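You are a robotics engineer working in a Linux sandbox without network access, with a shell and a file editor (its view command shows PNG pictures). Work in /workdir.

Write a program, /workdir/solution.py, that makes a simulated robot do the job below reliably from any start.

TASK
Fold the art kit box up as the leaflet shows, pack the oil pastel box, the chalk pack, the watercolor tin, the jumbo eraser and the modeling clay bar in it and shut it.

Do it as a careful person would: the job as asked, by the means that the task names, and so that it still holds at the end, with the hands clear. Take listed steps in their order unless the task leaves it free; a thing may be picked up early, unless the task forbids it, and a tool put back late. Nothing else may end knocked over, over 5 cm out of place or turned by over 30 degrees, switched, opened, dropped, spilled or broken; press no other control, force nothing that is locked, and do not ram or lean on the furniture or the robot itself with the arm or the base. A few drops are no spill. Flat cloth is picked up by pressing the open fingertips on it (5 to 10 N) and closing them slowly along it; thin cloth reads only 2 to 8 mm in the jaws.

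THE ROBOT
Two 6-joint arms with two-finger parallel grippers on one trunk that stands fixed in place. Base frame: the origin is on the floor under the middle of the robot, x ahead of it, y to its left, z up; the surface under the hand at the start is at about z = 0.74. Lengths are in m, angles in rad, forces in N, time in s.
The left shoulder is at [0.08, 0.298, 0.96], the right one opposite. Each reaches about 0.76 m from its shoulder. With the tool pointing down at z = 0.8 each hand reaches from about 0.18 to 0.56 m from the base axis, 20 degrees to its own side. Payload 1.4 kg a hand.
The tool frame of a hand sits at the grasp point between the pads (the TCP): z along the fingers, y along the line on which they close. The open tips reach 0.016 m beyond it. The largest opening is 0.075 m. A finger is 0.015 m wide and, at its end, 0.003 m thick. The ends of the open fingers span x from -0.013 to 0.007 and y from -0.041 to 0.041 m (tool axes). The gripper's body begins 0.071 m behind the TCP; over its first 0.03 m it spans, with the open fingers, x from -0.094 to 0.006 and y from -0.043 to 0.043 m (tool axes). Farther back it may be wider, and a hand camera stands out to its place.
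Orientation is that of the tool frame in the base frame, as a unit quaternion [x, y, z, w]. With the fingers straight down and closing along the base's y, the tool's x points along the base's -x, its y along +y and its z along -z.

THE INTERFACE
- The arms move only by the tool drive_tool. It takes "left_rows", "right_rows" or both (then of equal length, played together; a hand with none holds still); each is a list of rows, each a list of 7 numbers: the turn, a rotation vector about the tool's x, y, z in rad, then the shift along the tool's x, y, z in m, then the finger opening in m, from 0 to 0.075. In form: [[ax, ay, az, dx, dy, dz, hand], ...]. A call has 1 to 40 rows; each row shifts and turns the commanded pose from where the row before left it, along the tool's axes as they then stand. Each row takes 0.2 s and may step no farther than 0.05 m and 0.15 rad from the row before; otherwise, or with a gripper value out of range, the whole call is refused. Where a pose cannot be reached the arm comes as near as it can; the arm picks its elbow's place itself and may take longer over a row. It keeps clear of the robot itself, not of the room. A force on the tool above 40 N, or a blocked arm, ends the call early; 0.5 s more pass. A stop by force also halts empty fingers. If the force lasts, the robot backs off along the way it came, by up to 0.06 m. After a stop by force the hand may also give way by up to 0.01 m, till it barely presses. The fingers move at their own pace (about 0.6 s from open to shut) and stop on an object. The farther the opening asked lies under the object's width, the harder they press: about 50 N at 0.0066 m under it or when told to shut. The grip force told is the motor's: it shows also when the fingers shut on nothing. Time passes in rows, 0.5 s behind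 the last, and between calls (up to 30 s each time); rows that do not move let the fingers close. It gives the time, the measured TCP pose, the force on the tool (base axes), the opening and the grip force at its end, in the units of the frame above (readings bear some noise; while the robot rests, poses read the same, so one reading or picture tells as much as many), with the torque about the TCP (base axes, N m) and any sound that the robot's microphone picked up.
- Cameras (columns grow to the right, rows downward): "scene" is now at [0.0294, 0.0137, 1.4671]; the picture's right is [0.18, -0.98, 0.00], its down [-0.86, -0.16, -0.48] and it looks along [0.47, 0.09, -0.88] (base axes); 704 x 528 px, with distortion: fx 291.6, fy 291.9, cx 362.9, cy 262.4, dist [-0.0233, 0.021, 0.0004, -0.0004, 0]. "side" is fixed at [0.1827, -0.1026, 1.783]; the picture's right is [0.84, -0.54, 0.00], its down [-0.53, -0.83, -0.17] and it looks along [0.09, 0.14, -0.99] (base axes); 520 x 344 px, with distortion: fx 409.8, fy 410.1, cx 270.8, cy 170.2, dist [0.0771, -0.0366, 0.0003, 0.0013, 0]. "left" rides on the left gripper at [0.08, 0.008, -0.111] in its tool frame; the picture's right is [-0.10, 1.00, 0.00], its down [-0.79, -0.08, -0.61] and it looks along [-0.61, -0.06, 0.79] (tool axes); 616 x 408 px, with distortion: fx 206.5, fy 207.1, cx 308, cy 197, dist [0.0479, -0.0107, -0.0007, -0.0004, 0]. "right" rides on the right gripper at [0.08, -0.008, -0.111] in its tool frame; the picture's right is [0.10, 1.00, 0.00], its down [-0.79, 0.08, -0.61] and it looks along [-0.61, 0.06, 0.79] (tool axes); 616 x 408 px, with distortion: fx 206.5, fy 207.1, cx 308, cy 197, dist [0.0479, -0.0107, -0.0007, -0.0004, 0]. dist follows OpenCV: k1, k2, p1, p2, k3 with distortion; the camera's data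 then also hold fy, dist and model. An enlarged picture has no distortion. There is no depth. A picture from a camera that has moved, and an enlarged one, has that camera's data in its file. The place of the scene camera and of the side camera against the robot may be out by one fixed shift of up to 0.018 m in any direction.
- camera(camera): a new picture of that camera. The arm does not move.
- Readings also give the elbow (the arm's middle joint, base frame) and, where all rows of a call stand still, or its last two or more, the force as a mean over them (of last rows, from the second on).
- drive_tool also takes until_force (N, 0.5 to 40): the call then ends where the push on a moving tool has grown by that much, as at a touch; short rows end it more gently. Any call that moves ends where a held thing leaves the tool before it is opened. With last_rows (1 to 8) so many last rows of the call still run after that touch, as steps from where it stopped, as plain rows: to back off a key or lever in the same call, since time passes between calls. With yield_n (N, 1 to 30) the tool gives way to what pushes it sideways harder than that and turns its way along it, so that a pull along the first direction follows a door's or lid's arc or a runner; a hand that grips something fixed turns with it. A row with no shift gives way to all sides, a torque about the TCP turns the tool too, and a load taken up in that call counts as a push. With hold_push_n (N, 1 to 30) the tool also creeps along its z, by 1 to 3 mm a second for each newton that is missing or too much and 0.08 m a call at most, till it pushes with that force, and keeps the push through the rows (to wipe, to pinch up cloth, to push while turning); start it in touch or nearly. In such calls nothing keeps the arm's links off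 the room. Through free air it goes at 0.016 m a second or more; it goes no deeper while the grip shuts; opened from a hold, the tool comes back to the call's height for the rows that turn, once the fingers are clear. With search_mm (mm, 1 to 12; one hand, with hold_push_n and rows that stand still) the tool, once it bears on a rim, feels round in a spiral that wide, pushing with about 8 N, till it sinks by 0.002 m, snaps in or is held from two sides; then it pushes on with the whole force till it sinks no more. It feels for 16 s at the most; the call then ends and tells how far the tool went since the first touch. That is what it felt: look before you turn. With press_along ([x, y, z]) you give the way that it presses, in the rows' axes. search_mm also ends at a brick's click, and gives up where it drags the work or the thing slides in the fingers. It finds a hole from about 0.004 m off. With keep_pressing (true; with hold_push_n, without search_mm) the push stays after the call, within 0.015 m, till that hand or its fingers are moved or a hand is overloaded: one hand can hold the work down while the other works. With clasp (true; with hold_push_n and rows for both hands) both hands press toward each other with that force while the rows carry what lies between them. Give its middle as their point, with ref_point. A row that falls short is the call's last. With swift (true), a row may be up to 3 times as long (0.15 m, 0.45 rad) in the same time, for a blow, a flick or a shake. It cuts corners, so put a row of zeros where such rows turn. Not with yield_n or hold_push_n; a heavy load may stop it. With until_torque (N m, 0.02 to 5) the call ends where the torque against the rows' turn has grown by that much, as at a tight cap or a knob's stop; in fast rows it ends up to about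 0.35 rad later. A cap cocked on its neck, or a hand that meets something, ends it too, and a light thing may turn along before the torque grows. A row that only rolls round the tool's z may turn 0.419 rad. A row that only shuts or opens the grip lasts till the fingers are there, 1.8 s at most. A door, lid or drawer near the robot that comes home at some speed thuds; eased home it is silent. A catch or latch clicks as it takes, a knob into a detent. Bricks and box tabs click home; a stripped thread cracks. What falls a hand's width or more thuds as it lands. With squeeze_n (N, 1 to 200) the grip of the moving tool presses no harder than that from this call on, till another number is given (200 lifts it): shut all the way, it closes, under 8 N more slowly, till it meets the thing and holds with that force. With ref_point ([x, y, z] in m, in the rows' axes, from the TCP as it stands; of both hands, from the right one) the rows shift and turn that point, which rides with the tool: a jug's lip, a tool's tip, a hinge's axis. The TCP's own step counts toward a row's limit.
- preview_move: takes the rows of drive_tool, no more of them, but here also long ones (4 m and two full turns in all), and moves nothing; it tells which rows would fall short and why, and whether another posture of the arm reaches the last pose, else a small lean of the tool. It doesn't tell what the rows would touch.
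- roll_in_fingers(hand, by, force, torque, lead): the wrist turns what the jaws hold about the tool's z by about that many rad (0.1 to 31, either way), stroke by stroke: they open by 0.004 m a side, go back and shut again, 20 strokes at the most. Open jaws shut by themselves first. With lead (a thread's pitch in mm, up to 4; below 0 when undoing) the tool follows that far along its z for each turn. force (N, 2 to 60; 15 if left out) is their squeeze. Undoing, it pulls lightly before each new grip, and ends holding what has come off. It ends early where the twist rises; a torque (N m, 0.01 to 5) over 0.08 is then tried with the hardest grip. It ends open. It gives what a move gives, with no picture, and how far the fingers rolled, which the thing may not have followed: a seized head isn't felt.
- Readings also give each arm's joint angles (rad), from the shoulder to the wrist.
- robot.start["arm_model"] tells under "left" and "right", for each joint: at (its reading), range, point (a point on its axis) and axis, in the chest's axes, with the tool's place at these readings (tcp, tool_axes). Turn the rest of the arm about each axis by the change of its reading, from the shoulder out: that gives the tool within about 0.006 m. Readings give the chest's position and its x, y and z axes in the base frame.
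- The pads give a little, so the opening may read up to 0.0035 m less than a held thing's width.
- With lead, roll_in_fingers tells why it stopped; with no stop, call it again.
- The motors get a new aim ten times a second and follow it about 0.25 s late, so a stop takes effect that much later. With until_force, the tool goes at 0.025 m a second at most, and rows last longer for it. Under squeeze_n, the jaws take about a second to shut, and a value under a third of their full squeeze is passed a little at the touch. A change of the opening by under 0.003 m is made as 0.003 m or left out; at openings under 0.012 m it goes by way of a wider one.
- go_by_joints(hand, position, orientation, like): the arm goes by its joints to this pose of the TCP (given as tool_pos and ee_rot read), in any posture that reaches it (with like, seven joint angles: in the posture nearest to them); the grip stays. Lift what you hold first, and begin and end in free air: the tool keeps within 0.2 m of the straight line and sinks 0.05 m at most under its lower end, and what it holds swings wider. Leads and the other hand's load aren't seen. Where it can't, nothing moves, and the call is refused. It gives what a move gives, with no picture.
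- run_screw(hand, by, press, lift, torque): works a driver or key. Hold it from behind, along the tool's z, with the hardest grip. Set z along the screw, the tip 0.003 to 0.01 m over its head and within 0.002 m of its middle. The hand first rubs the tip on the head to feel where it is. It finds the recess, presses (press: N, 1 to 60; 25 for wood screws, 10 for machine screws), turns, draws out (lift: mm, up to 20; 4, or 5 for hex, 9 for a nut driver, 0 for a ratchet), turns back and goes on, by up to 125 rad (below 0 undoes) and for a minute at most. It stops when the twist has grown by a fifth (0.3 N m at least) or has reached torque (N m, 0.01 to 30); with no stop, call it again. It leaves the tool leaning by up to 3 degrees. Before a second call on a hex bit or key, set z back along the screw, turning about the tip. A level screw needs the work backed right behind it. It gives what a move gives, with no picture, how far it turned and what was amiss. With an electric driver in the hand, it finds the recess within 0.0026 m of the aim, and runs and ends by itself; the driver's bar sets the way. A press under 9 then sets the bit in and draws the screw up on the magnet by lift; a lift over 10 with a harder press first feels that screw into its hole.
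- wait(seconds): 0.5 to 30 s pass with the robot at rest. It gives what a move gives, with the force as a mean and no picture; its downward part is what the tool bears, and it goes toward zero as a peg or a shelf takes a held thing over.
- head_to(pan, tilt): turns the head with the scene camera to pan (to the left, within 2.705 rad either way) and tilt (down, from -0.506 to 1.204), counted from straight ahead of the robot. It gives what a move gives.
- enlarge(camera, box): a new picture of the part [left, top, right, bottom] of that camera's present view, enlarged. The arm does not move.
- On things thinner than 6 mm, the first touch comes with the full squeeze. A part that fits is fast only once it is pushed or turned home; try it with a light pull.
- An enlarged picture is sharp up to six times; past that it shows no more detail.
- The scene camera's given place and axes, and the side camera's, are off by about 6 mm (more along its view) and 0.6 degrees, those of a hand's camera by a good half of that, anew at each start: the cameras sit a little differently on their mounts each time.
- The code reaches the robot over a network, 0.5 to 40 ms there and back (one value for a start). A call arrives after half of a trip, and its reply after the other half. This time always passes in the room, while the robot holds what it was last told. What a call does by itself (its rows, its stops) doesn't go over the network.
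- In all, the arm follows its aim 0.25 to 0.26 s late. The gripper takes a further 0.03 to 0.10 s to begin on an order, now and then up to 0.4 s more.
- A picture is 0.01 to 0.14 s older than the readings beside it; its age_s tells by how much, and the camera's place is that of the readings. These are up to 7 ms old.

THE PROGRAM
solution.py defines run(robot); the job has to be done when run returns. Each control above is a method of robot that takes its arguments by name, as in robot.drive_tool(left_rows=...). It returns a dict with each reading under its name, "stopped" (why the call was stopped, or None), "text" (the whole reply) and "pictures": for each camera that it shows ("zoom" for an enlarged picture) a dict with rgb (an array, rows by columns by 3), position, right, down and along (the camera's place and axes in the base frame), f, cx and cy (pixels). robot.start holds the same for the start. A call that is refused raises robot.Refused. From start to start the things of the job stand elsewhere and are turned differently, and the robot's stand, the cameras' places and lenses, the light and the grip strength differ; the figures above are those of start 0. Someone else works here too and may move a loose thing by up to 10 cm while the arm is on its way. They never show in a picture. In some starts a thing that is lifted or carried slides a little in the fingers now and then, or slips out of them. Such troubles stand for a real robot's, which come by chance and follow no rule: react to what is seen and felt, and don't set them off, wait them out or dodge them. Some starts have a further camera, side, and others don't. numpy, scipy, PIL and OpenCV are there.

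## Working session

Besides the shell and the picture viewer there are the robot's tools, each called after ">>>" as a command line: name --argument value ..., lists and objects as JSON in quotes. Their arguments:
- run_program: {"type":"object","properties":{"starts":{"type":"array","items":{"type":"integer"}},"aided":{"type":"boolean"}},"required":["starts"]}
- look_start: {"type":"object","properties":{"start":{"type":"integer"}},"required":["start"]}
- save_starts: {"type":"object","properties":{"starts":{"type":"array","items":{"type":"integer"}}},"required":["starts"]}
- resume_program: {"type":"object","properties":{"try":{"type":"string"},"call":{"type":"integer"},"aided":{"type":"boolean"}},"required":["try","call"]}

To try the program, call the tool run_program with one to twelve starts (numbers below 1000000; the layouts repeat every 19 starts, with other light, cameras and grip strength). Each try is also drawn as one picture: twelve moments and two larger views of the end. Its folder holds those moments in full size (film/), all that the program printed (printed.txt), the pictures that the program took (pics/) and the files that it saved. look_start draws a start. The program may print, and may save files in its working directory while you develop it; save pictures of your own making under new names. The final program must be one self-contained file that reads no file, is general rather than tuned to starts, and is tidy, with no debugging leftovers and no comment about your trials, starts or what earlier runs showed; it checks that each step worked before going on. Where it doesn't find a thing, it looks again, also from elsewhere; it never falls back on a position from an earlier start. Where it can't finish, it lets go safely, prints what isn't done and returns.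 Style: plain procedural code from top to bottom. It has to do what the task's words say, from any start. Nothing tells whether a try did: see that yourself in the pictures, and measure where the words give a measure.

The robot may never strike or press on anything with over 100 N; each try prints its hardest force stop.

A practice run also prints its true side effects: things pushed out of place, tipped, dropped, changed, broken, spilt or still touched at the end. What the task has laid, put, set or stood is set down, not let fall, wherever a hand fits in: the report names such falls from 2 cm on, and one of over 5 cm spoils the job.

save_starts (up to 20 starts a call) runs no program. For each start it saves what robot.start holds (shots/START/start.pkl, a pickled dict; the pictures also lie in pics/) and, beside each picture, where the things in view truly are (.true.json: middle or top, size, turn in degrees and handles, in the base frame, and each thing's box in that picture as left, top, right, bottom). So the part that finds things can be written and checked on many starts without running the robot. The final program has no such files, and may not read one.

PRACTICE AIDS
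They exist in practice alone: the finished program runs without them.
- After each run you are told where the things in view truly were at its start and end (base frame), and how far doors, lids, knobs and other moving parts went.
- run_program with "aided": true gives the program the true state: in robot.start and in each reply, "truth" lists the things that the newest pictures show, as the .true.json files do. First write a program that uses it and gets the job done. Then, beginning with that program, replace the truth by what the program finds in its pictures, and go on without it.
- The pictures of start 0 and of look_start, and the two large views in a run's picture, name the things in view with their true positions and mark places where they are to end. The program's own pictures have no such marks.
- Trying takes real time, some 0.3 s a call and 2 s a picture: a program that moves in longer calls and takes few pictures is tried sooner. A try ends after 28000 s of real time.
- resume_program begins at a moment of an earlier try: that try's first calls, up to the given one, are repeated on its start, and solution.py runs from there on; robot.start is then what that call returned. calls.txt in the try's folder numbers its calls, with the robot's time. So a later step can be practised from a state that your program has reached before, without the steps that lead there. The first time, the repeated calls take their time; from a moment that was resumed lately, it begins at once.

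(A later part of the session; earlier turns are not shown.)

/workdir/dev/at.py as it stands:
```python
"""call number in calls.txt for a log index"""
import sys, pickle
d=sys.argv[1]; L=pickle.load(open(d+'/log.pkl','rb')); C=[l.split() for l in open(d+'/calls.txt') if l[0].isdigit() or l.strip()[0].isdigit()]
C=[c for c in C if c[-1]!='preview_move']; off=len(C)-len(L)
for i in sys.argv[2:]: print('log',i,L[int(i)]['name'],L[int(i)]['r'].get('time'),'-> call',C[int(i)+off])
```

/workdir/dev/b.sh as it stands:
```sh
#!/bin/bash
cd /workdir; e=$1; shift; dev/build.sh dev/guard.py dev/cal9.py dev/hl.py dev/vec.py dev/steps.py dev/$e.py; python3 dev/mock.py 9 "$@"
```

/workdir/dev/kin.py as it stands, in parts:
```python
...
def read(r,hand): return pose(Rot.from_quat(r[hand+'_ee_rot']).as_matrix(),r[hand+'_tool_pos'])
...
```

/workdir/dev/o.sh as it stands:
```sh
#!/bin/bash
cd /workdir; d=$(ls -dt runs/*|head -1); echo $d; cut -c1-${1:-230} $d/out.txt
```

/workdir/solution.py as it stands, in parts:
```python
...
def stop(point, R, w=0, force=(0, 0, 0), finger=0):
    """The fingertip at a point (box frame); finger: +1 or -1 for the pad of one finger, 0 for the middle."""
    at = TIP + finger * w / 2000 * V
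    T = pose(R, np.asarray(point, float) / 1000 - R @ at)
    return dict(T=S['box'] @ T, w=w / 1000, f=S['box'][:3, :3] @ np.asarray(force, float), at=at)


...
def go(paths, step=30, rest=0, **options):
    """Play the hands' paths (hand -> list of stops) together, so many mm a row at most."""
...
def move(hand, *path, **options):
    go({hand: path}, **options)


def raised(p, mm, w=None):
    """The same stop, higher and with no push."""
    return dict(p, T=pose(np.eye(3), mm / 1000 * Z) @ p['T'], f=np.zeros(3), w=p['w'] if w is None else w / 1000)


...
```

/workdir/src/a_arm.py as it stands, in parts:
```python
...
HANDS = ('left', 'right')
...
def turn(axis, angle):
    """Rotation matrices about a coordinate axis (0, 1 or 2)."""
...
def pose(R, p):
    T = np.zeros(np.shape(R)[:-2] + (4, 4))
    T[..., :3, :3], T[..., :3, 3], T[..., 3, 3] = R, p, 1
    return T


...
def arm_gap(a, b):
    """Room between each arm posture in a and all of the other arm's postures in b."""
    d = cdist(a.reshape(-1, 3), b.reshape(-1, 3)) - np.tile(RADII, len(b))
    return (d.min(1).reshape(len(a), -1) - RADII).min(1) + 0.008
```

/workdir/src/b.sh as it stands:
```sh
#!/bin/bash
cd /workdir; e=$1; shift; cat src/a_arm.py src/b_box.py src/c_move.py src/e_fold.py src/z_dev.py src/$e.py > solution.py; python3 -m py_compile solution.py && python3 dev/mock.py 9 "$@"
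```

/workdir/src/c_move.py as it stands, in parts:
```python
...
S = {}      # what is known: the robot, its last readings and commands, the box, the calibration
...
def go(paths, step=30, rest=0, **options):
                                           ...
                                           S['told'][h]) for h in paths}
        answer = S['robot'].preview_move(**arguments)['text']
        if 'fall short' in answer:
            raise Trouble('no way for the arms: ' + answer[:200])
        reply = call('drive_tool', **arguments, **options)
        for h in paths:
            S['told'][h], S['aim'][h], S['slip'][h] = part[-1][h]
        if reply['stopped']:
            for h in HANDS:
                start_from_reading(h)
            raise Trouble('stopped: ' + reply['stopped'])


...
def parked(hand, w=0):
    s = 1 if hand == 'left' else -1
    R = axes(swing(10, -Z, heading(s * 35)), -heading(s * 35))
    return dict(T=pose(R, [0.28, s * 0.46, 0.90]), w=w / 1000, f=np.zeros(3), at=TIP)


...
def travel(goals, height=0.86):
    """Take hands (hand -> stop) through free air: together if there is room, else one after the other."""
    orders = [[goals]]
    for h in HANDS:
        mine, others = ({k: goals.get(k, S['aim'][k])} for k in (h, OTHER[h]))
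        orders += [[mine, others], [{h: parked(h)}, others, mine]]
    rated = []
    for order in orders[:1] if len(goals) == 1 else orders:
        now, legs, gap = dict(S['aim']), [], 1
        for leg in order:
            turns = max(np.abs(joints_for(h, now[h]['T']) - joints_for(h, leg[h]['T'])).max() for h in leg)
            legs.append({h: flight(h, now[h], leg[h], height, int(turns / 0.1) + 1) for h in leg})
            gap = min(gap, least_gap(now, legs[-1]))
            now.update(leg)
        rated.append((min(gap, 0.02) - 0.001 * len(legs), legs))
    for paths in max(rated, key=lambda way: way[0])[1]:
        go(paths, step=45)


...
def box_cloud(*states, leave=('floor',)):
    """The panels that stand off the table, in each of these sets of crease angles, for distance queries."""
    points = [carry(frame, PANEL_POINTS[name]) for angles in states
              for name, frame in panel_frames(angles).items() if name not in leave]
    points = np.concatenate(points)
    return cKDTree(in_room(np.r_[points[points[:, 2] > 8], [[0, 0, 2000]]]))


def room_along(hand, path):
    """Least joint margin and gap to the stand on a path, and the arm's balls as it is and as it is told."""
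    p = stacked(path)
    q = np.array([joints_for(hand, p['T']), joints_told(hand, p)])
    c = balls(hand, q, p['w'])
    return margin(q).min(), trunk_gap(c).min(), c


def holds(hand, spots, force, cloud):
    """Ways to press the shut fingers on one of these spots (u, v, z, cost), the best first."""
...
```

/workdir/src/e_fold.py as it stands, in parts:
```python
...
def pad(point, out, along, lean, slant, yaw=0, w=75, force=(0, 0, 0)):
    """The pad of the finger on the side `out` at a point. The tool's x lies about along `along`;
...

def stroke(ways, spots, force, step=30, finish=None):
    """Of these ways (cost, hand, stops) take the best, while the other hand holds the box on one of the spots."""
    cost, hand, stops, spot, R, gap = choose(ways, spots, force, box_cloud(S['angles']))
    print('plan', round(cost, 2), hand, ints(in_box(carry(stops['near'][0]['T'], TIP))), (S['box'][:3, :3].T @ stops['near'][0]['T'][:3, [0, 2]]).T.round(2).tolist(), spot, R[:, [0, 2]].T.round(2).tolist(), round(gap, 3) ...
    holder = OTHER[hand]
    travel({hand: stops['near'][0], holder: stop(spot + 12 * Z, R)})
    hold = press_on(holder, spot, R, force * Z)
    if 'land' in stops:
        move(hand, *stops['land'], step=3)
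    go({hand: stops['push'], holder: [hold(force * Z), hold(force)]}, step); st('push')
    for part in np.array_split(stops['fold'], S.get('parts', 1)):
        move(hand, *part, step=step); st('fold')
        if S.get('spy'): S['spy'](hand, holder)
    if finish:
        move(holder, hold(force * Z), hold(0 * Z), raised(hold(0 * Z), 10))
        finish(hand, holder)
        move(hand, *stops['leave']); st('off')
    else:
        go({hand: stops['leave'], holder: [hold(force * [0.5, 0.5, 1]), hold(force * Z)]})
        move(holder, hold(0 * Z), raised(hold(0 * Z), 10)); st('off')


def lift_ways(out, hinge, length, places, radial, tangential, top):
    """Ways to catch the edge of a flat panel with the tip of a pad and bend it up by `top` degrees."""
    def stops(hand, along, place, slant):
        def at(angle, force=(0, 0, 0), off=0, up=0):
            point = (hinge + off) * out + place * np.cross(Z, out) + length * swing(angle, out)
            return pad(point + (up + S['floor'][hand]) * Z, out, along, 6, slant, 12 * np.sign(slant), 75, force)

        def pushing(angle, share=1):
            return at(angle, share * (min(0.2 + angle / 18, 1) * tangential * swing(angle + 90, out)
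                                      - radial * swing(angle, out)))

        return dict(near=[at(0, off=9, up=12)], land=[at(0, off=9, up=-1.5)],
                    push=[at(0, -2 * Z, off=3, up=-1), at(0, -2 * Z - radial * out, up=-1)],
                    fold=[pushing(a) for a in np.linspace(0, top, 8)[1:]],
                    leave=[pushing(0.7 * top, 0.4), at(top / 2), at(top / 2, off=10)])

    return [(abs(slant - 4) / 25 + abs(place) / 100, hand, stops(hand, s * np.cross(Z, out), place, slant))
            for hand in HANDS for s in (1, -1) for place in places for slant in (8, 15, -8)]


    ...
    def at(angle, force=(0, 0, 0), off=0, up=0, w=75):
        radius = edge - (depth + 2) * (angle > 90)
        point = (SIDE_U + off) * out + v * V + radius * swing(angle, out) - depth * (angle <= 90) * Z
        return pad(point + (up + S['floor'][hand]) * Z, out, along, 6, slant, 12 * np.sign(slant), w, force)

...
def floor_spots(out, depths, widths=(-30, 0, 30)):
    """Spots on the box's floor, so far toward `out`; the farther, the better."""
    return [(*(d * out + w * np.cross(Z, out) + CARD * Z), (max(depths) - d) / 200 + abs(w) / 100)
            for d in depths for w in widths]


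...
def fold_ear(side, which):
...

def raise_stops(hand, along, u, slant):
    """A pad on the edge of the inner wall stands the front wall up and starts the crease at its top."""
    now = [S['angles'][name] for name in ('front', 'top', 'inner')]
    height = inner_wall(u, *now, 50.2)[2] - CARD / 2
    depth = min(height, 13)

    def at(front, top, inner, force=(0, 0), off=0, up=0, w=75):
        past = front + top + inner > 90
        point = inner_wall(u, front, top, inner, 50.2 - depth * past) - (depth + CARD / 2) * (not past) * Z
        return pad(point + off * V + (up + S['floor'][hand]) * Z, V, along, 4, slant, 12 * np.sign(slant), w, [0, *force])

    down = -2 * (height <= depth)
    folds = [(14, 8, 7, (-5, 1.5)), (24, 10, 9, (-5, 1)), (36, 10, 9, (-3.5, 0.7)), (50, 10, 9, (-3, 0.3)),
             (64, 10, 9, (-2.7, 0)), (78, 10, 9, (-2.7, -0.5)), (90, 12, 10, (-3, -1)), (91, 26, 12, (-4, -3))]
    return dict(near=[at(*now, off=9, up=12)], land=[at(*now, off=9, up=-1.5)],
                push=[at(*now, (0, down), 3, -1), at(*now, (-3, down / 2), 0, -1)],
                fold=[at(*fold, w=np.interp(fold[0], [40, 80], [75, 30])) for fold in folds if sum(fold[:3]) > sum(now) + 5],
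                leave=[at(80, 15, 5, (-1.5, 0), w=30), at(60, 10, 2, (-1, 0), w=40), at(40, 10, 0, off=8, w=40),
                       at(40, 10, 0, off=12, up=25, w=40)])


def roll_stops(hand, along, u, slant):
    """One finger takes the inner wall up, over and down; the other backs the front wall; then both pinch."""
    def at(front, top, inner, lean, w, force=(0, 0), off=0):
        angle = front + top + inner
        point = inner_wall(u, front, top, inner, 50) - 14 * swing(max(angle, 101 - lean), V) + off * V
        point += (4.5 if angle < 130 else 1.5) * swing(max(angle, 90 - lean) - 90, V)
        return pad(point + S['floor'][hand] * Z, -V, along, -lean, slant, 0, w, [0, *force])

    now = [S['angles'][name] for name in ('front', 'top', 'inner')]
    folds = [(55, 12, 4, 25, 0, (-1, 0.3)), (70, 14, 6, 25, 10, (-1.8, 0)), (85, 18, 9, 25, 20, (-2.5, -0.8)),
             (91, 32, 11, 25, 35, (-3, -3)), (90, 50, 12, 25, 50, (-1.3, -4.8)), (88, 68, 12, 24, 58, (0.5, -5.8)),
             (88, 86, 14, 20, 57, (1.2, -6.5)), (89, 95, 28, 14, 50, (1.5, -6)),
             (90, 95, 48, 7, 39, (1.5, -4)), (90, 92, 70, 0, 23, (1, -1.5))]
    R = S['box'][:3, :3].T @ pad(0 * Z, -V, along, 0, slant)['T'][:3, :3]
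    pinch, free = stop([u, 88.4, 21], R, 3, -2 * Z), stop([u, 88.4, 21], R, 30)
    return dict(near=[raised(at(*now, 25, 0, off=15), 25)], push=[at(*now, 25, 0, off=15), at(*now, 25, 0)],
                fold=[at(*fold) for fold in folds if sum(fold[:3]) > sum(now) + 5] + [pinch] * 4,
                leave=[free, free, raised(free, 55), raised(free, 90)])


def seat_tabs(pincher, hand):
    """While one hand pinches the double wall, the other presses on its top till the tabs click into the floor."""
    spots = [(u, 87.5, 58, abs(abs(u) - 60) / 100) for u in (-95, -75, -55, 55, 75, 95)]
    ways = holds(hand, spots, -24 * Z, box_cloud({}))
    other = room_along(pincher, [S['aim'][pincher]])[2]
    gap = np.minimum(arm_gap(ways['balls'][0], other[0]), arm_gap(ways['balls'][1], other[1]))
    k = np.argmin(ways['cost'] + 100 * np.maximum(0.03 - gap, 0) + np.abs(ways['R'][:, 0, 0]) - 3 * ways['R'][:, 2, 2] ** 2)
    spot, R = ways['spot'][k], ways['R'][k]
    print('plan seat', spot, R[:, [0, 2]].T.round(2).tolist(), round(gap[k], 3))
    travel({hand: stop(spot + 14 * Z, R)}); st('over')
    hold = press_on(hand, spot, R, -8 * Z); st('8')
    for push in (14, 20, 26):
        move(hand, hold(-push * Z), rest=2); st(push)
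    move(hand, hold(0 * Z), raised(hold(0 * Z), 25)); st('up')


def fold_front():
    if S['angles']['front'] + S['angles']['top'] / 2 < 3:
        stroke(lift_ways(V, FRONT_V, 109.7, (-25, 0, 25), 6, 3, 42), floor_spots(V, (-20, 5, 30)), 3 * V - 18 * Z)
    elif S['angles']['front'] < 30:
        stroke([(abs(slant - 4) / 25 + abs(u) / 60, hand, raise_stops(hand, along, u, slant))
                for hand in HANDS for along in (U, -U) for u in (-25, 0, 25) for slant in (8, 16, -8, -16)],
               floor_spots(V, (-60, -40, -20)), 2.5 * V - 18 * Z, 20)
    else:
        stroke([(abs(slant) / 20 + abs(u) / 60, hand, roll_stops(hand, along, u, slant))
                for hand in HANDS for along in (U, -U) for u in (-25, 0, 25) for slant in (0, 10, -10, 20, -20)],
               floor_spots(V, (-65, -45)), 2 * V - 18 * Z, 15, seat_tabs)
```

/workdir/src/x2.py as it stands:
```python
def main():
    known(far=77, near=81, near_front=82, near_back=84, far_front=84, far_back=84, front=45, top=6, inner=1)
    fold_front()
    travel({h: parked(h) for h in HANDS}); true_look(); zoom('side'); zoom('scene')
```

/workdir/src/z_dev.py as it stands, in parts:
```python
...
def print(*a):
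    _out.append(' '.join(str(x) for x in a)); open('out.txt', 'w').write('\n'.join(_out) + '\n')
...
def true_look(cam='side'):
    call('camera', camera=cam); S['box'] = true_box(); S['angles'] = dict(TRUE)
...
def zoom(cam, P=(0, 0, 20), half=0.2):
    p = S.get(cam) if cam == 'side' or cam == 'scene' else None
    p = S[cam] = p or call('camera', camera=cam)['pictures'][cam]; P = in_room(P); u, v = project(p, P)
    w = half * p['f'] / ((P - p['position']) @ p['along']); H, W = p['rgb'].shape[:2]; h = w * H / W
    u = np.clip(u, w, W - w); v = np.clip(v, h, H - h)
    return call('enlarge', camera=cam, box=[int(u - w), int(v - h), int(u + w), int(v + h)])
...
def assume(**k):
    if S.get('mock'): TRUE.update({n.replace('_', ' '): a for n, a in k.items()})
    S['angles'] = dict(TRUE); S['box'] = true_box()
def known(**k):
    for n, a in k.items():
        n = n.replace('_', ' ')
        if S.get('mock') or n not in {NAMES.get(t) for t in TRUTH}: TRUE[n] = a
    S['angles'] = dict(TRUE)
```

```bash
cd /workdir && dev/o.sh 220
```

```text
runs/062_start9
plan 0.82 left [-25 180 93] [[-1.0, 0.0, 0.0], [0.0, -0.42, -0.91]] [  0. -45.   3.] [[-1.0, -0.01, 0.07], [-0.07, 0.12, -0.99]] 0.026
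6 push |l [-25 166 66] e[0 1 -2] F[0 -0 -0] w0 |r [-0 -46 2] e[-0 -1 3] F[-0 2 -18] w0 |box [0 -0 1] -8 0 far=77 near=81 far_front=84 near_front=82 far_back=84 near_back=84 front=45 top=6 inner=1
7 fold |l [-24 86 44] e[1 -3 23] F[0 -0 -10] w11 |r [0 -46 2] e[0 -1 3] F[-0 2 -18] w0 |box [0 -1 1] -8 0 far=87 far_front=90 near_front=90 front=89 top=53 inner=112
plan seat [-95.   87.5  58. ] [[0.15, -0.99, 0.06], [0.41, 0.0, -0.91]] 0.002
TROUBLE 8 no way for the arms: right hand would fall short: row 5, 6, 7, 8, 9, 10, 11, 12, 13, 14, 15, 16, 17, 18, 19, 20, 21, 22, 23, 24, 25 (row 5: the arm would meet the other arm; short by 0.005 m and 0.07 rad; no cl
box 0.394 -0.122 -8 far=88 near=81 far_front=90 near_front=90 far_back=84 near_back=84 front=90 top=53 inner=122
```

```bash
cd /workdir && ls runs | tail -2 && cat > /tmp/s.py <<'EOT'
exec(''.join(open(f'src/{f}.py').read() for f in ('a_arm','b_box','c_move','e_fold')))
import time
np.set_printoptions(precision=2, suppress=True, linewidth=200)
S['offset']={h:np.zeros(6) for h in HANDS}; S['sag']={h:np.zeros(6) for h in HANDS}; S['floor']={h:0 for h in HANDS}
S['box']=pose(turn(2,np.radians(-8)),[0.394,-0.122,0.74]); S['angles']=dict(front=45,top=6,inner=1)
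spots=[(u,87.5,58,0) for u in (-100,-75,-50,-25,0,25,50,75,100)]
ways=holds('right',spots,-24*Z,box_cloud({})); print(len(ways['cost']))
for along in (U,-U):
  for u in (-75,-50,-25,25,60):
    for slant in (0,10,-10,20,-20):
        st=roll_stops('left',along,u,slant); room,gap,c=room_along('left',st['near']+st['fold'])
        if room<0.03 or gap<0.008: continue
        other=room_along('left',st['fold'][-1:])[2]
        g=np.minimum(arm_gap(ways['balls'][0],other[0]),arm_gap(ways['balls'][1],other[1]))
        ok=g>0.02
        if ok.any():
            k=np.flatnonzero(ok)[np.argmin(ways['R'][ok,2,2])]; print(along,u,slant,round(room,2),ok.sum(),ways['spot'][k],ways['R'][k][:,[0,2]].T.ravel(),round(g[k],3))
        else: print(along,u,slant,round(room,2),'none',round(g.max(),3))
EOT
python3 /tmp/s.py
```

```text
061_start9
062_start9
2016
[-1. -0. -0.] -75 0 0.46 none 0.006
[-1. -0. -0.] -75 10 0.58 3 [50.  87.5 58. ] [-0.78 -0.62 -0.06 -0.2   0.35 -0.91] 0.024
[-1. -0. -0.] -75 -10 0.32 none 0.005
[-1. -0. -0.] -75 20 0.68 29 [50.  87.5 58. ] [-0.5   0.86 -0.12 -0.   -0.14 -0.99] 0.02
[-1. -0. -0.] -50 0 0.38 none 0.006
[-1. -0. -0.] -50 10 0.52 none 0.011
[-1. -0. -0.] -50 -10 0.19 none -0.009
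[-1. -0. -0.] -50 20 0.63 5 [50.  87.5 58. ] [-0.55 -0.81 -0.19 -0.2   0.35 -0.91] 0.021
[-1. -0. -0.] -25 0 0.28 none 0.001
[-1. -0. -0.] -25 10 0.45 none 0.011
[-1. -0. -0.] -25 20 0.57 none 0.013
[-1. -0. -0.] 25 10 0.26 none 0.01
[-1. -0. -0.] 25 20 0.43 none 0.008
[-1. -0. -0.] 60 20 0.31 none 0.017
```

```bash
cd /workdir && python3 - <<'EOT'
s=open('/workdir/src/e_fold.py').read()
s=s.replace("2 * V - 18 * Z, 15, seat_tabs)","2 * V - 18 * Z, 15)")
open('/workdir/src/e_fold.py','w').write(s)
open('/workdir/src/x2.py','w').write('''def main():
    known(far=85, near=86, near_front=-33, near_back=-33, far_front=-18, far_back=-18)
    fold_ear('far', 'front'); assume(far_front=85)
    fold_ear('near', 'front'); assume(near_front=85)
    fold_ear('near', 'back'); assume(near_back=85)
    fold_ear('far', 'back'); assume(far_back=85)
    if min(S['angles'][n] for n in ('far front', 'near front')) < 60: return
    fold_front(); assume(front=7)
    fold_front(); assume(front=42, top=8, inner=1)
    S['parts'] = 7
    fold_front()
    travel({h: parked(h) for h in HANDS}); true_look(); zoom('side'); zoom('scene')
''')
EOT
bash src/b.sh x2 runs/057_start9 13 | tail -4
```

```text
plan 0.62 left [7 173 15] [[-0.97, -0.21, -0.14], [0.15, -0.04, -0.99]] [  0. -20.   3.] [[-0.94, 0.32, 0.09], [0.0, 0.28, -0.96]] 0.025
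plan 0.85 left [0 182 90] [[-0.98, -0.0, -0.17], [0.16, -0.42, -0.89]] [  0. -45.   3.] [[-1.0, -0.01, 0.07], [-0.07, 0.12, -0.99]] 0.024
call 29 {'ARMS': np.float64(0.007)}
mock ok 64 calls 145 s
```

>>> resume_program --try "runs/057_start9" --call 144 --aided true

```text
start 9: the program ran to its end; ended at 351 s after 120 calls; force stops 0; side effects: none; picture: runs/063_start9/film.png
truly, at the start (base frame, m): art kit box middle [0.394, -0.123, 0.741], turned 172.0 degrees; oil pastel box middle [0.494, 0.243, 0.754], turned -76.0 degrees; art kit box inside top [0.394, -0.125, 0.743], turned 172.0 degrees; chalk pack middle [0.416, 0.239, 0.755], turned -80.0 degrees; watercolor tin middle [0.347, 0.213, 0.753], turned -76.0 degrees; jumbo eraser middle [0.281, 0.212, 0.754], turned -80.0 degrees; modeling clay bar middle [0.227, 0.188, 0.755], turned -76.0 degrees; art kit box right side middle [0.257, -0.105, 0.741], turned to 0.0 degrees (shut 90.0, open 0.0); art kit box right front ear middle [0.273, 0.012, 0.741], turned to -0.0 degrees (shut 90.0, open 0.0); art kit box front wall middle [0.41, -0.006, 0.741], turned to -0.0 degrees (shut 90.0, open 0.0); art kit box wall top middle [0.414, 0.024, 0.741], turned to -0.0 degrees (shut 90.0, open 0.0); supplies mat middle [0.366, 0.223, 0.742], turned -78.0 degrees; art kit box right back ear middle [0.242, -0.221, 0.741], turned to 0.0 degrees (shut 90.0, open 0.0); art kit box inner wall middle [0.418, 0.053, 0.741], turned to -0.0 degrees (shut 90.0, open 0.0); art kit box back wall middle [0.378, -0.24, 0.741], turned to -0.0 degrees (shut 90.0, open 0.0); art kit box left front ear middle [0.546, -0.025, 0.741], turned to -0.0 degrees (shut 90.0, open 0.0)
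truly, at the end (base frame, m): art kit box middle [0.395, -0.121, 0.741], turned 171.0 degrees; oil pastel box middle [0.494, 0.243, 0.754], turned -76.0 degrees; art kit box inside top [0.395, -0.123, 0.743], turned 171.0 degrees; chalk pack middle [0.416, 0.239, 0.755], turned -80.0 degrees; watercolor tin middle [0.347, 0.213, 0.753], turned -76.0 degrees; jumbo eraser middle [0.281, 0.212, 0.754], turned -80.0 degrees; modeling clay bar middle [0.227, 0.188, 0.755], turned -76.0 degrees; art kit box lid flap middle [0.344, -0.457, 0.742], turned to 0.0 degrees (shut 90.0, open 0.0); art kit box right lid wing middle [0.233, -0.334, 0.742], turned to 0.0 degrees (shut 90.0, open 0.0); art kit box lid middle [0.36, -0.35, 0.742], turned to -0.1 degrees (shut 90.0, open 0.0); art kit box left lid wing middle [0.486, -0.372, 0.742], turned to 0.0 degrees (shut 90.0, open 0.0); art kit box back wall middle [0.377, -0.238, 0.742], turned to 0.1 degrees (shut 90.0, open 0.0); supplies mat middle [0.366, 0.223, 0.742], turned -78.0 degrees; art kit box right back ear middle [0.298, -0.199, 0.769], turned to 83.0 degrees (shut 90.0, open 0.0); art kit box left back ear middle [0.465, -0.225, 0.77], turned to 81.7 degrees (shut 90.0, open 0.0); art kit box right side middle [0.283, -0.104, 0.768], turned to 87.4 degrees (shut 90.0, open 0.0)
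truly, parts that move: art kit box right side turns from 90 (shut) to 0 (open) degrees: 0 at the start, 0 to 92 on the way, 87.4 at the end; art kit box right front ear turns from 90 (shut) to 0 (open) degrees: -0 at the start, -33.3 to 157.7 on the way, 85.1 at the end; art kit box front wall turns from 90 (shut) to 0 (open) degrees: -0 at the start, -0 to 92.3 on the way, 50.1 at the end; art kit box wall top turns from 90 (shut) to 0 (open) degrees: -0 at the start, -0.2 to 53.9 on the way, 25.1 at the end; art kit box right back ear turns from 90 (shut) to 0 (open) degrees: 0 at the start, -33.3 to 158.9 on the way, 83 at the end; art kit box inner wall turns from 90 (shut) to 0 (open) degrees: -0 at the start, -0 to 123.2 on the way, 62.2 at the end; art kit box back wall turns from 90 (shut) to 0 (open) degrees: -0 at the start, -0 to 0.1 on the way, 0.1 at the end; art kit box left front ear turns from 90 (shut) to 0 (open) degrees: -0 at the start, -18.5 to 159.2 on the way, 83.4 at the end
```

```bash
cd /workdir && dev/o.sh 220 | grep -v 'push\|plan' | sed 's/|box \[[^]]*\]//'
```

```text
runs/063_start9
9 fold |l [103 63 29] e[2 7 -1] F[0 -1 -1] w17 |r [-1 -10 6] e[-1 0 6] F[0 1 -13] w0  -9 0 far=94 far_front=159
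11 off |l [113 117 72] e[1 2 -6] F[-0 -0 0] w69 |r [-4 -10 8] e[-4 0 -2] F[1 -1 1] w0  -9 0 far=84 far_front=83
15 fold |l [-105 59 29] e[-1 3 -1] F[1 -1 -1] w17 |r [-0 -9 2] e[-0 1 3] F[-0 0 -13] w0  -9 0 near=90 near_front=158
17 off |l [-113 115 78] e[-1 1 0] F[-0 0 0] w72 |r [-1 -10 7] e[-1 -0 -2] F[0 0 1] w0  -9 0 near=84 near_front=82
22 fold |l [1 7 5] e[1 -3 2] F[0 0 -13] w0 |r [-105 -66 29] e[-2 -6 -1] F[0 2 -2] w17  -9 0 near=92 near_back=159
24 off |l [-1 9 11] e[-1 -1 -2] F[0 -0 -1] w0 |r [-113 -119 78] e[-1 -1 0] F[-0 0 0] w72  -9 0 near=86 near_back=83
29 fold |l [-0 5 7] e[-0 -5 4] F[1 0 -14] w0 |r [108 -54 28] e[3 -0 -2] F[-0 0 -1] w17  -9 0 far_back=157
31 off |l [-2 10 11] e[-2 0 -2] F[1 -0 -2] w0 |r [113 -112 77] e[1 0 -1] F[0 0 0] w72  -9 0 far_back=82
37 fold |l [-3 172 73] e[-3 -1 -1] F[0 -6 -2] w75 |r [-1 29 3] e[-1 -1 3] F[-0 3 -17] w0  -9 0 front=29 top=14 inner=13
39 off |l [-5 204 35] e[-5 -0 -5] F[-0 0 2] w74 |r [-3 27 6] e[-3 -3 -3] F[0 0 1] w0  -9 0 front=8 top=-0 inner=0
44 fold |l [2 63 91] e[2 -1 2] F[0 -4 -5] w30 |r [-0 -20 3] e[-0 0 4] F[-0 3 -18] w0  -9 0 far=82 near=83 far_front=104 near_front=108 front=92 top=23 inner=13
46 off |l [1 180 88] e[1 -1 -2] F[0 -0 -1] w40 |r [-2 -22 9] e[-2 -2 -1] F[-0 1 -2] w0  -9 0 far_front=83 near_front=82 front=44 top=8 inner=1
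50 fold |l [-0 111 94] e[-0 -4 -0] F[-0 -1 1] w10 |r [-1 -46 2] e[-1 -1 3] F[-0 2 -18] w0  -9 0 near=82 far_front=86 near_front=87 front=75 top=9
51 fold |l [-1 60 89] e[-1 -3 2] F[1 -3 -4] w35 |r [-1 -46 2] e[-1 -1 3] F[-0 2 -18] w0  -9 0 far_front=104 near_front=107 front=92 top=27 inner=13
52 fold |l [1 51 73] e[1 -2 7] F[0 -0 -7] w58 |r [-1 -46 2] e[-1 -1 3] F[-0 2 -18] w0  -9 0 far_front=99 near_front=100 top=50 inner=16
53 fold |l [1 52 42] e[1 -3 5] F[1 1 -8] w50 |r [-1 -46 2] e[-1 -1 3] F[-0 2 -18] w0  -9 0 far=84 near=84 far_front=94 near_front=94 front=91 top=46 inner=74
54 fold |l [0 67 33] e[0 -6 13] F[1 1 -6] w26 |r [-0 -46 2] e[-0 -1 3] F[-0 2 -18] w0  -9 0 far=85 near=85 far_front=89 near_front=89 front=89 top=43 inner=102
55 fold |l [3 84 33] e[3 -5 12] F[1 0 -7] w18 |r [-1 -46 2] e[-1 -1 3] F[-0 2 -18] w0  -9 0 far=86 near=86 top=44 inner=112
56 fold |l [3 88 32] e[3 -0 11] F[1 -0 -7] w9 |r [-1 -46 2] e[-1 -1 3] F[-0 2 -18] w0  -9 0 far=87 near=87 front=91 top=54 inner=123
58 off |l [2 89 111] e[2 1 0] F[0 -0 -1] w30 |r [-3 -47 5] e[-3 -2 -4] F[1 0 2] w0  -9 0 far=85 far_front=83 near_front=85 front=50 top=25 inner=62
box 0.395 -0.121 -9 far=85 near=87 far_front=83 near_front=85 far_back=82 near_back=83 front=50 top=25 inner=62
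```

```bash
cd /workdir && python3 dev/at.py runs/063_start9 31 39 46 && python3 - <<'EOT'
s=open('/workdir/src/e_fold.py').read()
s=s.replace("for u in (-95, -75, -55, 55, 75, 95)]","for u in (-95, -75, -55, -35, 35, 55, 75, 95)]").replace("holds(hand, spots, -24 * Z","holds(hand, spots, -18 * Z")
s=s.replace("100 * np.maximum(0.03 - gap, 0) + np.abs","300 * np.maximum(0.025 - gap, 0) + np.abs")
s=s.replace("""        stroke([(abs(slant) / 20 + abs(u) / 60, hand, roll_stops(hand, along, u, slant))
                for hand in HANDS for along in (U, -U) for u in (-25, 0, 25) for slant in (0, 10, -10, 20, -20)],
               floor_spots(V, (-65, -45)), 2 * V - 18 * Z, 15)""","""        stroke([(abs(slant) / 20 + abs(u) / 60, hand, roll_stops(hand, along, u, slant))
                for hand in HANDS for along in (U, -U) for u in (-50,) for slant in (25,)],
               floor_spots(V, (-65, -45)), 2 * V - 18 * Z, 15, seat_tabs)""")
open('/workdir/src/e_fold.py','w').write(s)
open('/workdir/src/x2.py','w').write('''def main():
    known(far=82, near=83, near_front=82, near_back=83, far_front=83, far_back=82, front=44, top=8, inner=1)
    fold_front()
    travel({h: parked(h) for h in HANDS}); true_look(); zoom('side'); zoom('scene')
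''')
EOT
bash src/b.sh x2 runs/063_start9 46
```

```text
log 31 drive_tool 291.5 -> call ['203', '291.5', 's', 'drive_tool']
log 39 drive_tool 310.4 -> call ['219', '310.4', 's', 'drive_tool']
log 46 drive_tool 326.1 -> call ['233', '326.1', 's', 'drive_tool']
plan 2.42 left [-50 180 93] [[-0.91, 0.0, -0.42], [0.38, -0.42, -0.82]] [  0. -45.   3.] [[-1.0, 0.0, 0.0], [-0.0, -0.0, -1.0]] 0.039
plan seat [55.  87.5 58. ] [[-0.46, 0.86, 0.24], [-0.24, 0.14, -0.96]] 0.033
call 9 {'ARMS': np.float64(-0.018)}
mock ok 21 calls 32 s
```

```bash
cd /workdir && python3 - <<'EOT'
s=open('/workdir/src/c_move.py').read()
a=s.index("    for h in HANDS:\n        mine, others"); b=s.index("        now, legs, gap = dict")
s=s[:a]+'''    for h in goals:
        mine, others = {h: goals[h]}, {k: goals[k] for k in goals if k != h}
        orders += [[mine, others], [{h: parked(h)}, others, mine]]
    rated = []
    for order in orders:
'''+s[b:]
s=s.replace("        for leg in order:\n            turns","        for leg in filter(None, order):\n            turns")
open('/workdir/src/c_move.py','w').write(s)
EOT
bash src/b.sh x2 runs/063_start9 46
```

```text
plan 2.42 left [-50 180 93] [[-0.91, 0.0, -0.42], [0.38, -0.42, -0.82]] [  0. -45.   3.] [[-1.0, 0.0, 0.0], [-0.0, -0.0, -1.0]] 0.039
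plan seat [55.  87.5 58. ] [[-0.46, 0.86, 0.24], [-0.24, 0.14, -0.96]] 0.033
call 9 {'ARMS': np.float64(0.006)}
mock ok 22 calls 36 s
```

>>> resume_program --try "runs/063_start9" --call 233 --aided true

```text
start 9: the program ran to its end; ended at 365 s after 36 calls; force stops 0; side effects: none; picture: runs/064_start9/film.png
truly, at the start (base frame, m): art kit box middle [0.394, -0.123, 0.741], turned 172.0 degrees; oil pastel box middle [0.494, 0.243, 0.754], turned -76.0 degrees; art kit box inside top [0.394, -0.125, 0.743], turned 172.0 degrees; chalk pack middle [0.416, 0.239, 0.755], turned -80.0 degrees; watercolor tin middle [0.347, 0.213, 0.753], turned -76.0 degrees; jumbo eraser middle [0.281, 0.212, 0.754], turned -80.0 degrees; modeling clay bar middle [0.227, 0.188, 0.755], turned -76.0 degrees; art kit box right side middle [0.257, -0.105, 0.741], turned to 0.0 degrees (shut 90.0, open 0.0); art kit box right front ear middle [0.273, 0.012, 0.741], turned to -0.0 degrees (shut 90.0, open 0.0); art kit box front wall middle [0.41, -0.006, 0.741], turned to -0.0 degrees (shut 90.0, open 0.0); art kit box wall top middle [0.414, 0.024, 0.741], turned to -0.0 degrees (shut 90.0, open 0.0); supplies mat middle [0.366, 0.223, 0.742], turned -78.0 degrees; art kit box right back ear middle [0.242, -0.221, 0.741], turned to 0.0 degrees (shut 90.0, open 0.0); art kit box inner wall middle [0.418, 0.053, 0.741], turned to -0.0 degrees (shut 90.0, open 0.0); art kit box back wall middle [0.378, -0.24, 0.741], turned to -0.0 degrees (shut 90.0, open 0.0); art kit box left front ear middle [0.546, -0.025, 0.741], turned to -0.0 degrees (shut 90.0, open 0.0)
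truly, at the end (base frame, m): art kit box middle [0.385, -0.118, 0.742], turned 176.0 degrees; oil pastel box middle [0.494, 0.243, 0.754], turned -76.0 degrees; art kit box inside top [0.385, -0.119, 0.743], turned 176.0 degrees; chalk pack middle [0.416, 0.239, 0.755], turned -80.0 degrees; watercolor tin middle [0.347, 0.213, 0.753], turned -76.0 degrees; jumbo eraser middle [0.281, 0.212, 0.754], turned -80.0 degrees; modeling clay bar middle [0.227, 0.188, 0.755], turned -76.0 degrees; art kit box lid flap middle [0.36, -0.457, 0.742], turned to 0.0 degrees (shut 90.0, open 0.0); art kit box right lid wing middle [0.241, -0.342, 0.742], turned to 0.2 degrees (shut 90.0, open 0.0); art kit box lid middle [0.368, -0.348, 0.741], turned to 0.3 degrees (shut 90.0, open 0.0); art kit box left lid wing middle [0.495, -0.361, 0.742], turned to 1.2 degrees (shut 90.0, open 0.0); art kit box right back ear middle [0.295, -0.203, 0.769], turned to 82.7 degrees (shut 90.0, open 0.0); art kit box back wall middle [0.377, -0.236, 0.742], turned to -0.3 degrees (shut 90.0, open 0.0); supplies mat middle [0.366, 0.223, 0.742], turned -78.0 degrees; art kit box left back ear middle [0.463, -0.216, 0.77], turned to 81.4 degrees (shut 90.0, open 0.0); art kit box right side middle [0.273, -0.109, 0.768], turned to 88.0 degrees (shut 90.0, open 0.0)
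truly, parts that move: art kit box right side turns from 90 (shut) to 0 (open) degrees: 0 at the start, 0 to 92 on the way, 88 at the end; art kit box right front ear turns from 90 (shut) to 0 (open) degrees: -0 at the start, -33.3 to 157.7 on the way, 85.6 at the end; art kit box front wall turns from 90 (shut) to 0 (open) degrees: -0 at the start, -0 to 92.1 on the way, 50.8 at the end; art kit box wall top turns from 90 (shut) to 0 (open) degrees: -0 at the start, -0.2 to 67.7 on the way, 38.7 at the end; art kit box right back ear turns from 90 (shut) to 0 (open) degrees: 0 at the start, -33.3 to 158.9 on the way, 82.7 at the end; art kit box inner wall turns from 90 (shut) to 0 (open) degrees: -0 at the start, -0 to 112.5 on the way, 66.8 at the end; art kit box back wall turns from 90 (shut) to 0 (open) degrees: -0 at the start, -0.3 to 0.1 on the way, -0.3 at the end; art kit box left front ear turns from 90 (shut) to 0 (open) degrees: -0 at the start, -18.5 to 159.2 on the way, 83.6 at the end
```

```bash
cd /workdir && dev/o.sh 220 | sed 's/|box \[[^]]*\]//'
```

```text
runs/064_start9
plan 2.42 left [-50 179 94] [[-0.91, 0.0, -0.42], [0.38, -0.42, -0.82]] [  0. -45.   3.] [[-1.0, 0.0, 0.0], [-0.0, -0.0, -1.0]] 0.039
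6 push |l [-51 165 67] e[-1 1 -2] F[-0 0 1] w0 |r [-0 -44 2] e[-0 1 3] F[-0 2 -18] w0  -9 0 far=82 near=84 far_front=83 near_front=82 far_back=82 near_back=83 front=44 top=8 inner=1
7 fold |l [-45 87 36] e[5 -2 15] F[2 -1 -8] w8 |r [-0 -44 2] e[-0 1 2] F[-0 2 -18] w0  -9 0 far=88 near=88 near_front=90 front=90 top=68 inner=112
plan seat [55.  87.5 58. ] [[-0.46, 0.86, 0.24], [-0.24, 0.14, -0.96]] 0.033
10 over |l [-45 87 36] e[5 -2 15] F[2 -1 -7] w8 |r [54 90 73] e[-1 3 1] F[0 -0 1] w0  -9 0 far_front=90
11 8 |l [-45 87 36] e[5 -2 15] F[2 -1 -7] w8 |r [54 90 56] e[-1 3 1] F[0 -0 -7] w0  -9 0 
12 14 |l [-45 87 36] e[5 -2 15] F[2 -1 -7] w8 |r [55 90 56] e[-0 3 2] F[0 -0 -13] w0  -9 0 
13 20 |l [-45 87 36] e[5 -2 15] F[2 -1 -7] w8 |r [54 91 57] e[-1 3 2] F[-0 -1 -19] w0  -9 0 
14 26 |l [-45 87 36] e[5 -1 15] F[2 -1 -7] w8 |r [54 90 56] e[-1 2 2] F[-0 -1 -25] w0  -9 0 
15 up |l [-45 87 36] e[5 -1 15] F[2 -1 -7] w8 |r [50 88 74] e[-5 0 -5] F[1 -1 1] w0  -9 0 
16 off |l [-49 93 108] e[1 4 -3] F[-0 -0 1] w30 |r [49 87 75] e[-6 -0 -5] F[1 -1 1] w0  -4 0 far=86 far_front=84 near_front=86 front=51 top=39 inner=67
box 0.385 -0.118 -4 far=86 near=88 far_front=84 near_front=86 far_back=81 near_back=83 front=51 top=39 inner=67 far_wing=1
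```

```bash
cd /workdir && python3 - <<'EOT'
s=open('/workdir/src/e_fold.py').read()
old=open('/workdir/runs/053_start9/solution.py').read()
a=old.index("def crease_stops"); b=old.index("def roll_stops"); oldfn=old[a:b]
oldfn=oldfn.replace("(28, 82, 11, (-4, -1.3))]","(27, 82, 11, (-4.2, -2)), (24, 98, 11, (-3.8, -3.2)),\n             (20, 110, 11, (-3.3, -4.3))]")
oldfn=oldfn.replace("leave=[at(20, 55, 8, (-2, 0)), at(10, 35, 2, off=8), at(10, 35, 2, off=12, up=25)]","leave=[at(18, 75, 8, (-2, 0)), at(10, 48, 2, off=8), at(10, 48, 2, off=12, up=25)]")
a=s.index("def raise_stops"); b=s.index("def roll_stops")
s=s[:a]+oldfn+s[b:]
a=s.index("    folds = [(55, 12"); b=s.index("def seat_tabs")
s=s[:a]+'''    folds = [(54, 56, 3, 25, 10, (-0.8, -0.2)), (68, 62, 4, 25, 30, (-1.6, -0.8)), (80, 68, 6, 25, 50, (-2, -1.8)),
             (87, 78, 8, 24, 58, (-1.6, -3.5)), (89, 92, 12, 20, 57, (-0.5, -6)), (90, 98, 26, 14, 50, (0.5, -6.5)),
             (90, 95, 48, 7, 39, (1, -5)), (90, 88, 74, 0, 23, (1, -4))]
    R = S['box'][:3, :3].T @ pad(0 * Z, -V, along, 0, slant)['T'][:3, :3]
    pinch, free = stop([u, 88.4, 21], R, 0, -4 * Z), stop([u, 88.4, 12], R, 30)
    return dict(near=[raised(at(*now, 25, 0, off=15), 25)], push=[at(*now, 25, 0, off=15), at(*now, 25, 0)],
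                fold=[at(*fold) for fold in folds if sum(fold[:3]) > sum(now) + 5],
                seat=[pinch] * 6 + [stop([u, 88.4, 10], R, 0, -push * Z) for push in (12, 18, 24)],
                leave=[pinch, free, free, raised(free, 65), raised(free, 100)])


'''+s[s.index("def fold_front"):]
a=s.index("    elif S['angles']['front'] < 30:")
s=s[:a]+'''    elif S['angles']['top'] < 25:
        stroke([(abs(slant - 4) / 25 + abs(u) / 60, hand, crease_stops(hand, along, u, slant))
                for hand in HANDS for along in (U, -U) for u in (-25, 0, 25) for slant in (8, 16, -8, -16)],
               floor_spots(V, (-50, -25, 0)), 3.5 * V - 18 * Z, 15)
    elif S['angles']['front'] < 30:
        stroke([(abs(slant) / 20 + abs(u) / 60, hand, raise_stops(hand, along, u, slant))
                for hand in HANDS for along in (U, -U) for u in (-25, 0, 25) for slant in (0, 10, -10, 20, -20)],
               floor_spots(V, (-60, -40, -20)), 3 * V - 18 * Z, 15)
    else:
        stroke([(abs(slant) / 20 + abs(u) / 60, hand, roll_stops(hand, along, u, slant))
                for hand in HANDS for along in (U, -U) for u in (-25, 0, 25) for slant in (0, 10, -10, 20, -20)],
               floor_spots(V, (-65, -45)), 2 * V - 18 * Z, 15)
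'''
a=s.index("    if finish:"); b=s.index("def lift_ways")
s=s[:a]+'''    if 'seat' in stops:
        move(hand, *stops['seat'][:6], step=8, squeeze_n=14); st('seat')
        for p in stops['seat'][6:]:
            move(hand, p, step=8, rest=1); st('seat')
        move(hand, stops['leave'][0], squeeze_n=200); st('seat')
    go({hand: stops['leave'], holder: [hold(force * [0.5, 0.5, 1]), hold(force * Z)]})
    move(holder, hold(0 * Z), raised(hold(0 * Z), 10)); st('off')


'''+s[b:]
s=s.replace("step=30, finish=None):","step=30):")
open('/workdir/src/e_fold.py','w').write(s)
open('/workdir/src/x2.py','w').write('''def main():
    known(far=84, near=85, near_front=82, near_back=83, far_front=83, far_back=82, front=8)
    S['parts'] = 3
    fold_front(); assume(front=10, top=50, inner=1)
    fold_front(); assume(front=42, top=50, inner=1)
    S['parts'] = 8
    fold_front()
    travel({h: parked(h) for h in HANDS}); true_look(); zoom('side'); zoom('scene')
''')
EOT
bash src/b.sh x2 runs/063_start9 39
```

```text
plan 0.73 left [7 173 18] [[-0.97, -0.21, -0.14], [0.15, -0.04, -0.99]] [  0. -50.   3.] [[-1.0, 0.0, 0.0], [0.0, 0.14, -0.99]] 0.026
plan 0.86 left [-25 145 48] [[-1.0, 0.0, 0.0], [0.0, -0.09, -1.0]] [  0. -20.   3.] [[-0.94, 0.32, 0.09], [0.0, 0.28, -0.96]] 0.024
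plan 0.85 left [0 148 105] [[-0.98, -0.0, -0.17], [0.16, -0.42, -0.89]] [  0. -45.   3.] [[-1.0, -0.01, 0.07], [-0.07, 0.12, -0.99]] 0.025
mock ok 44 calls 60 s
```

>>> resume_program --try "runs/063_start9" --call 219 --aided true

```text
start 9: the program ran to its end; ended at 378 s after 80 calls; force stops 0; side effects: none; picture: runs/065_start9/film.png
truly, at the start (base frame, m): art kit box middle [0.394, -0.123, 0.741], turned 172.0 degrees; oil pastel box middle [0.494, 0.243, 0.754], turned -76.0 degrees; art kit box inside top [0.394, -0.125, 0.743], turned 172.0 degrees; chalk pack middle [0.416, 0.239, 0.755], turned -80.0 degrees; watercolor tin middle [0.347, 0.213, 0.753], turned -76.0 degrees; jumbo eraser middle [0.281, 0.212, 0.754], turned -80.0 degrees; modeling clay bar middle [0.227, 0.188, 0.755], turned -76.0 degrees; art kit box right side middle [0.257, -0.105, 0.741], turned to 0.0 degrees (shut 90.0, open 0.0); art kit box right front ear middle [0.273, 0.012, 0.741], turned to -0.0 degrees (shut 90.0, open 0.0); art kit box front wall middle [0.41, -0.006, 0.741], turned to -0.0 degrees (shut 90.0, open 0.0); art kit box wall top middle [0.414, 0.024, 0.741], turned to -0.0 degrees (shut 90.0, open 0.0); supplies mat middle [0.366, 0.223, 0.742], turned -78.0 degrees; art kit box right back ear middle [0.242, -0.221, 0.741], turned to 0.0 degrees (shut 90.0, open 0.0); art kit box inner wall middle [0.418, 0.053, 0.741], turned to -0.0 degrees (shut 90.0, open 0.0); art kit box back wall middle [0.378, -0.24, 0.741], turned to -0.0 degrees (shut 90.0, open 0.0); art kit box left front ear middle [0.546, -0.025, 0.741], turned to -0.0 degrees (shut 90.0, open 0.0)
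truly, at the end (base frame, m): art kit box middle [0.395, -0.121, 0.741], turned 171.0 degrees; oil pastel box middle [0.494, 0.243, 0.754], turned -76.0 degrees; art kit box inside top [0.394, -0.123, 0.743], turned 171.0 degrees; chalk pack middle [0.416, 0.239, 0.755], turned -80.0 degrees; watercolor tin middle [0.347, 0.213, 0.753], turned -76.0 degrees; jumbo eraser middle [0.281, 0.212, 0.754], turned -80.0 degrees; modeling clay bar middle [0.227, 0.188, 0.755], turned -76.0 degrees; art kit box lid flap middle [0.344, -0.457, 0.742], turned to 0.0 degrees (shut 90.0, open 0.0); art kit box right lid wing middle [0.233, -0.334, 0.742], turned to 0.0 degrees (shut 90.0, open 0.0); art kit box lid middle [0.36, -0.35, 0.742], turned to -0.1 degrees (shut 90.0, open 0.0); art kit box left lid wing middle [0.486, -0.372, 0.742], turned to 0.0 degrees (shut 90.0, open 0.0); art kit box back wall middle [0.377, -0.238, 0.742], turned to 0.1 degrees (shut 90.0, open 0.0); art kit box right back ear middle [0.295, -0.199, 0.772], turned to 83.0 degrees (shut 90.0, open 0.0); supplies mat middle [0.366, 0.223, 0.742], turned -78.0 degrees; art kit box left back ear middle [0.467, -0.226, 0.772], turned to 81.5 degrees (shut 90.0, open 0.0); art kit box right side middle [0.281, -0.104, 0.768], turned to 81.8 degrees (shut 90.0, open 0.0)
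truly, parts that move: art kit box right side turns from 90 (shut) to 0 (open) degrees: 0 at the start, 0 to 92 on the way, 81.8 at the end; art kit box right front ear turns from 90 (shut) to 0 (open) degrees: -0 at the start, -33.3 to 157.7 on the way, 82.3 at the end; art kit box front wall turns from 90 (shut) to 0 (open) degrees: -0 at the start, -0 to 90.8 on the way, 43 at the end; art kit box wall top turns from 90 (shut) to 0 (open) degrees: -0 at the start, -0.2 to 111.1 on the way, 55.3 at the end; art kit box right back ear turns from 90 (shut) to 0 (open) degrees: 0 at the start, -33.3 to 158.9 on the way, 83 at the end; art kit box inner wall turns from 90 (shut) to 0 (open) degrees: -0 at the start, -4.7 to 14.2 on the way, 0.5 at the end; art kit box back wall turns from 90 (shut) to 0 (open) degrees: -0 at the start, -0 to 0.1 on the way, 0.1 at the end; art kit box left front ear turns from 90 (shut) to 0 (open) degrees: -0 at the start, -18.5 to 159.2 on the way, 82.6 at the end
```

```bash
cd /workdir && dev/o.sh 220 | grep -v 'push' | sed 's/|r .*|box \[[^]]*\]//'
```

```text
runs/065_start9
plan 0.73 left [7 173 17] [[-0.97, -0.21, -0.14], [0.15, -0.04, -0.99]] [  0. -50.   3.] [[-1.0, 0.0, 0.0], [0.0, 0.14, -0.99]] 0.026
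8 fold |l [-1 165 66] e[-1 1 5] F[0 -7 -3] w75  -9 0 front=29 top=20 inner=14
9 fold |l [0 115 65] e[0 -3 -0] F[-0 -4 -3] w74  -9 0 top=84 inner=12
10 fold |l [0 105 50] e[0 -3 1] F[0 -3 -6] w74  -9 0 far_front=86 front=22 top=111 inner=10
12 off |l [-0 185 71] e[-0 1 0] F[0 -0 -1] w74  -9 0 far_front=83 front=12 top=56 inner=1
plan 0.86 left [-25 138 48] [[-1.0, 0.0, 0.0], [0.0, -0.09, -1.0]] [  0. -20.   3.] [[-0.94, 0.32, 0.09], [0.0, 0.28, -0.96]] 0.024
16 fold |l [-24 140 14] e[1 -2 10] F[1 -9 -4] w75  -9 0 front=19 top=66
17 fold |l [-25 130 31] e[0 4 4] F[0 -9 -2] w75  -9 0 front=40 top=60
18 fold |l [-24 90 49] e[1 -10 12] F[-0 -6 -4] w75  -9 0 near=84 far_front=97 near_front=96 front=91 top=53
20 off |l [-25 149 100] e[-0 -1 0] F[0 -0 -2] w74  -9 0 near_front=82 front=43
plan 0.85 left [-0 145 105] [[-0.98, -0.0, -0.17], [0.16, -0.42, -0.89]] [  0. -45.   3.] [[-1.0, -0.01, 0.07], [-0.07, 0.12, -0.99]] 0.025
24 fold |l [-1 108 85] e[-1 -2 -0] F[0 -0 0] w10  -9 0 front=53 top=57
25 fold |l [-2 81 83] e[-2 -3 1] F[0 -1 -1] w30  -9 0 far=82 far_front=84 near_front=85 front=64 top=69
26 fold |l [-2 60 74] e[-2 -4 -0] F[0 -1 -1] w50  -9 0 far_front=86 near_front=86 front=71 top=81 inner=4
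27 fold |l [-1 64 68] e[-1 11 6] F[1 -5 -5] w58  -9 0 far_front=83 near_front=83 front=56 top=63 inner=1
28 fold |l [-15 72 17] e[-15 22 -31] F[0 -1 0] w58  -8 0 front=33 top=65 inner=4
29 fold |l [-14 79 12] e[-14 25 -23] F[0 -1 -2] w50  -8 0 front=35 top=71
30 fold |l [-14 91 8] e[-14 28 -18] F[0 -2 -2] w39  -8 0 front=39 top=74
31 fold |l [-13 98 16] e[-13 26 -5] F[1 -2 -5] w24  -9 0 front=55 top=64 inner=1
32 seat |l [-12 110 18] e[-12 22 -3] F[1 -2 -6] w23  -9 0 top=62
33 seat |l [-12 109 18] e[-12 21 8] F[1 -2 -17] w23  -9 0 
34 seat |l [-12 109 18] e[-12 21 8] F[1 -1 -22] w24  -9 0 front=54 top=64
35 seat |l [-14 111 15] e[-14 22 5] F[0 -1 -27] w24  -9 0 
36 seat |l [-12 98 32] e[-12 9 11] F[2 -1 -9] w7  -9 0 far=81 far_front=87 near_front=87 front=78 top=26 inner=-5
38 off |l [2 97 109] e[2 9 -3] F[-0 -1 1] w30  -9 0 near=82 far_front=83 near_front=82 front=43 top=55 inner=0
box 0.395 -0.121 -9 far=81 near=82 far_front=83 near_front=82 far_back=82 near_back=83 front=43 top=55
```

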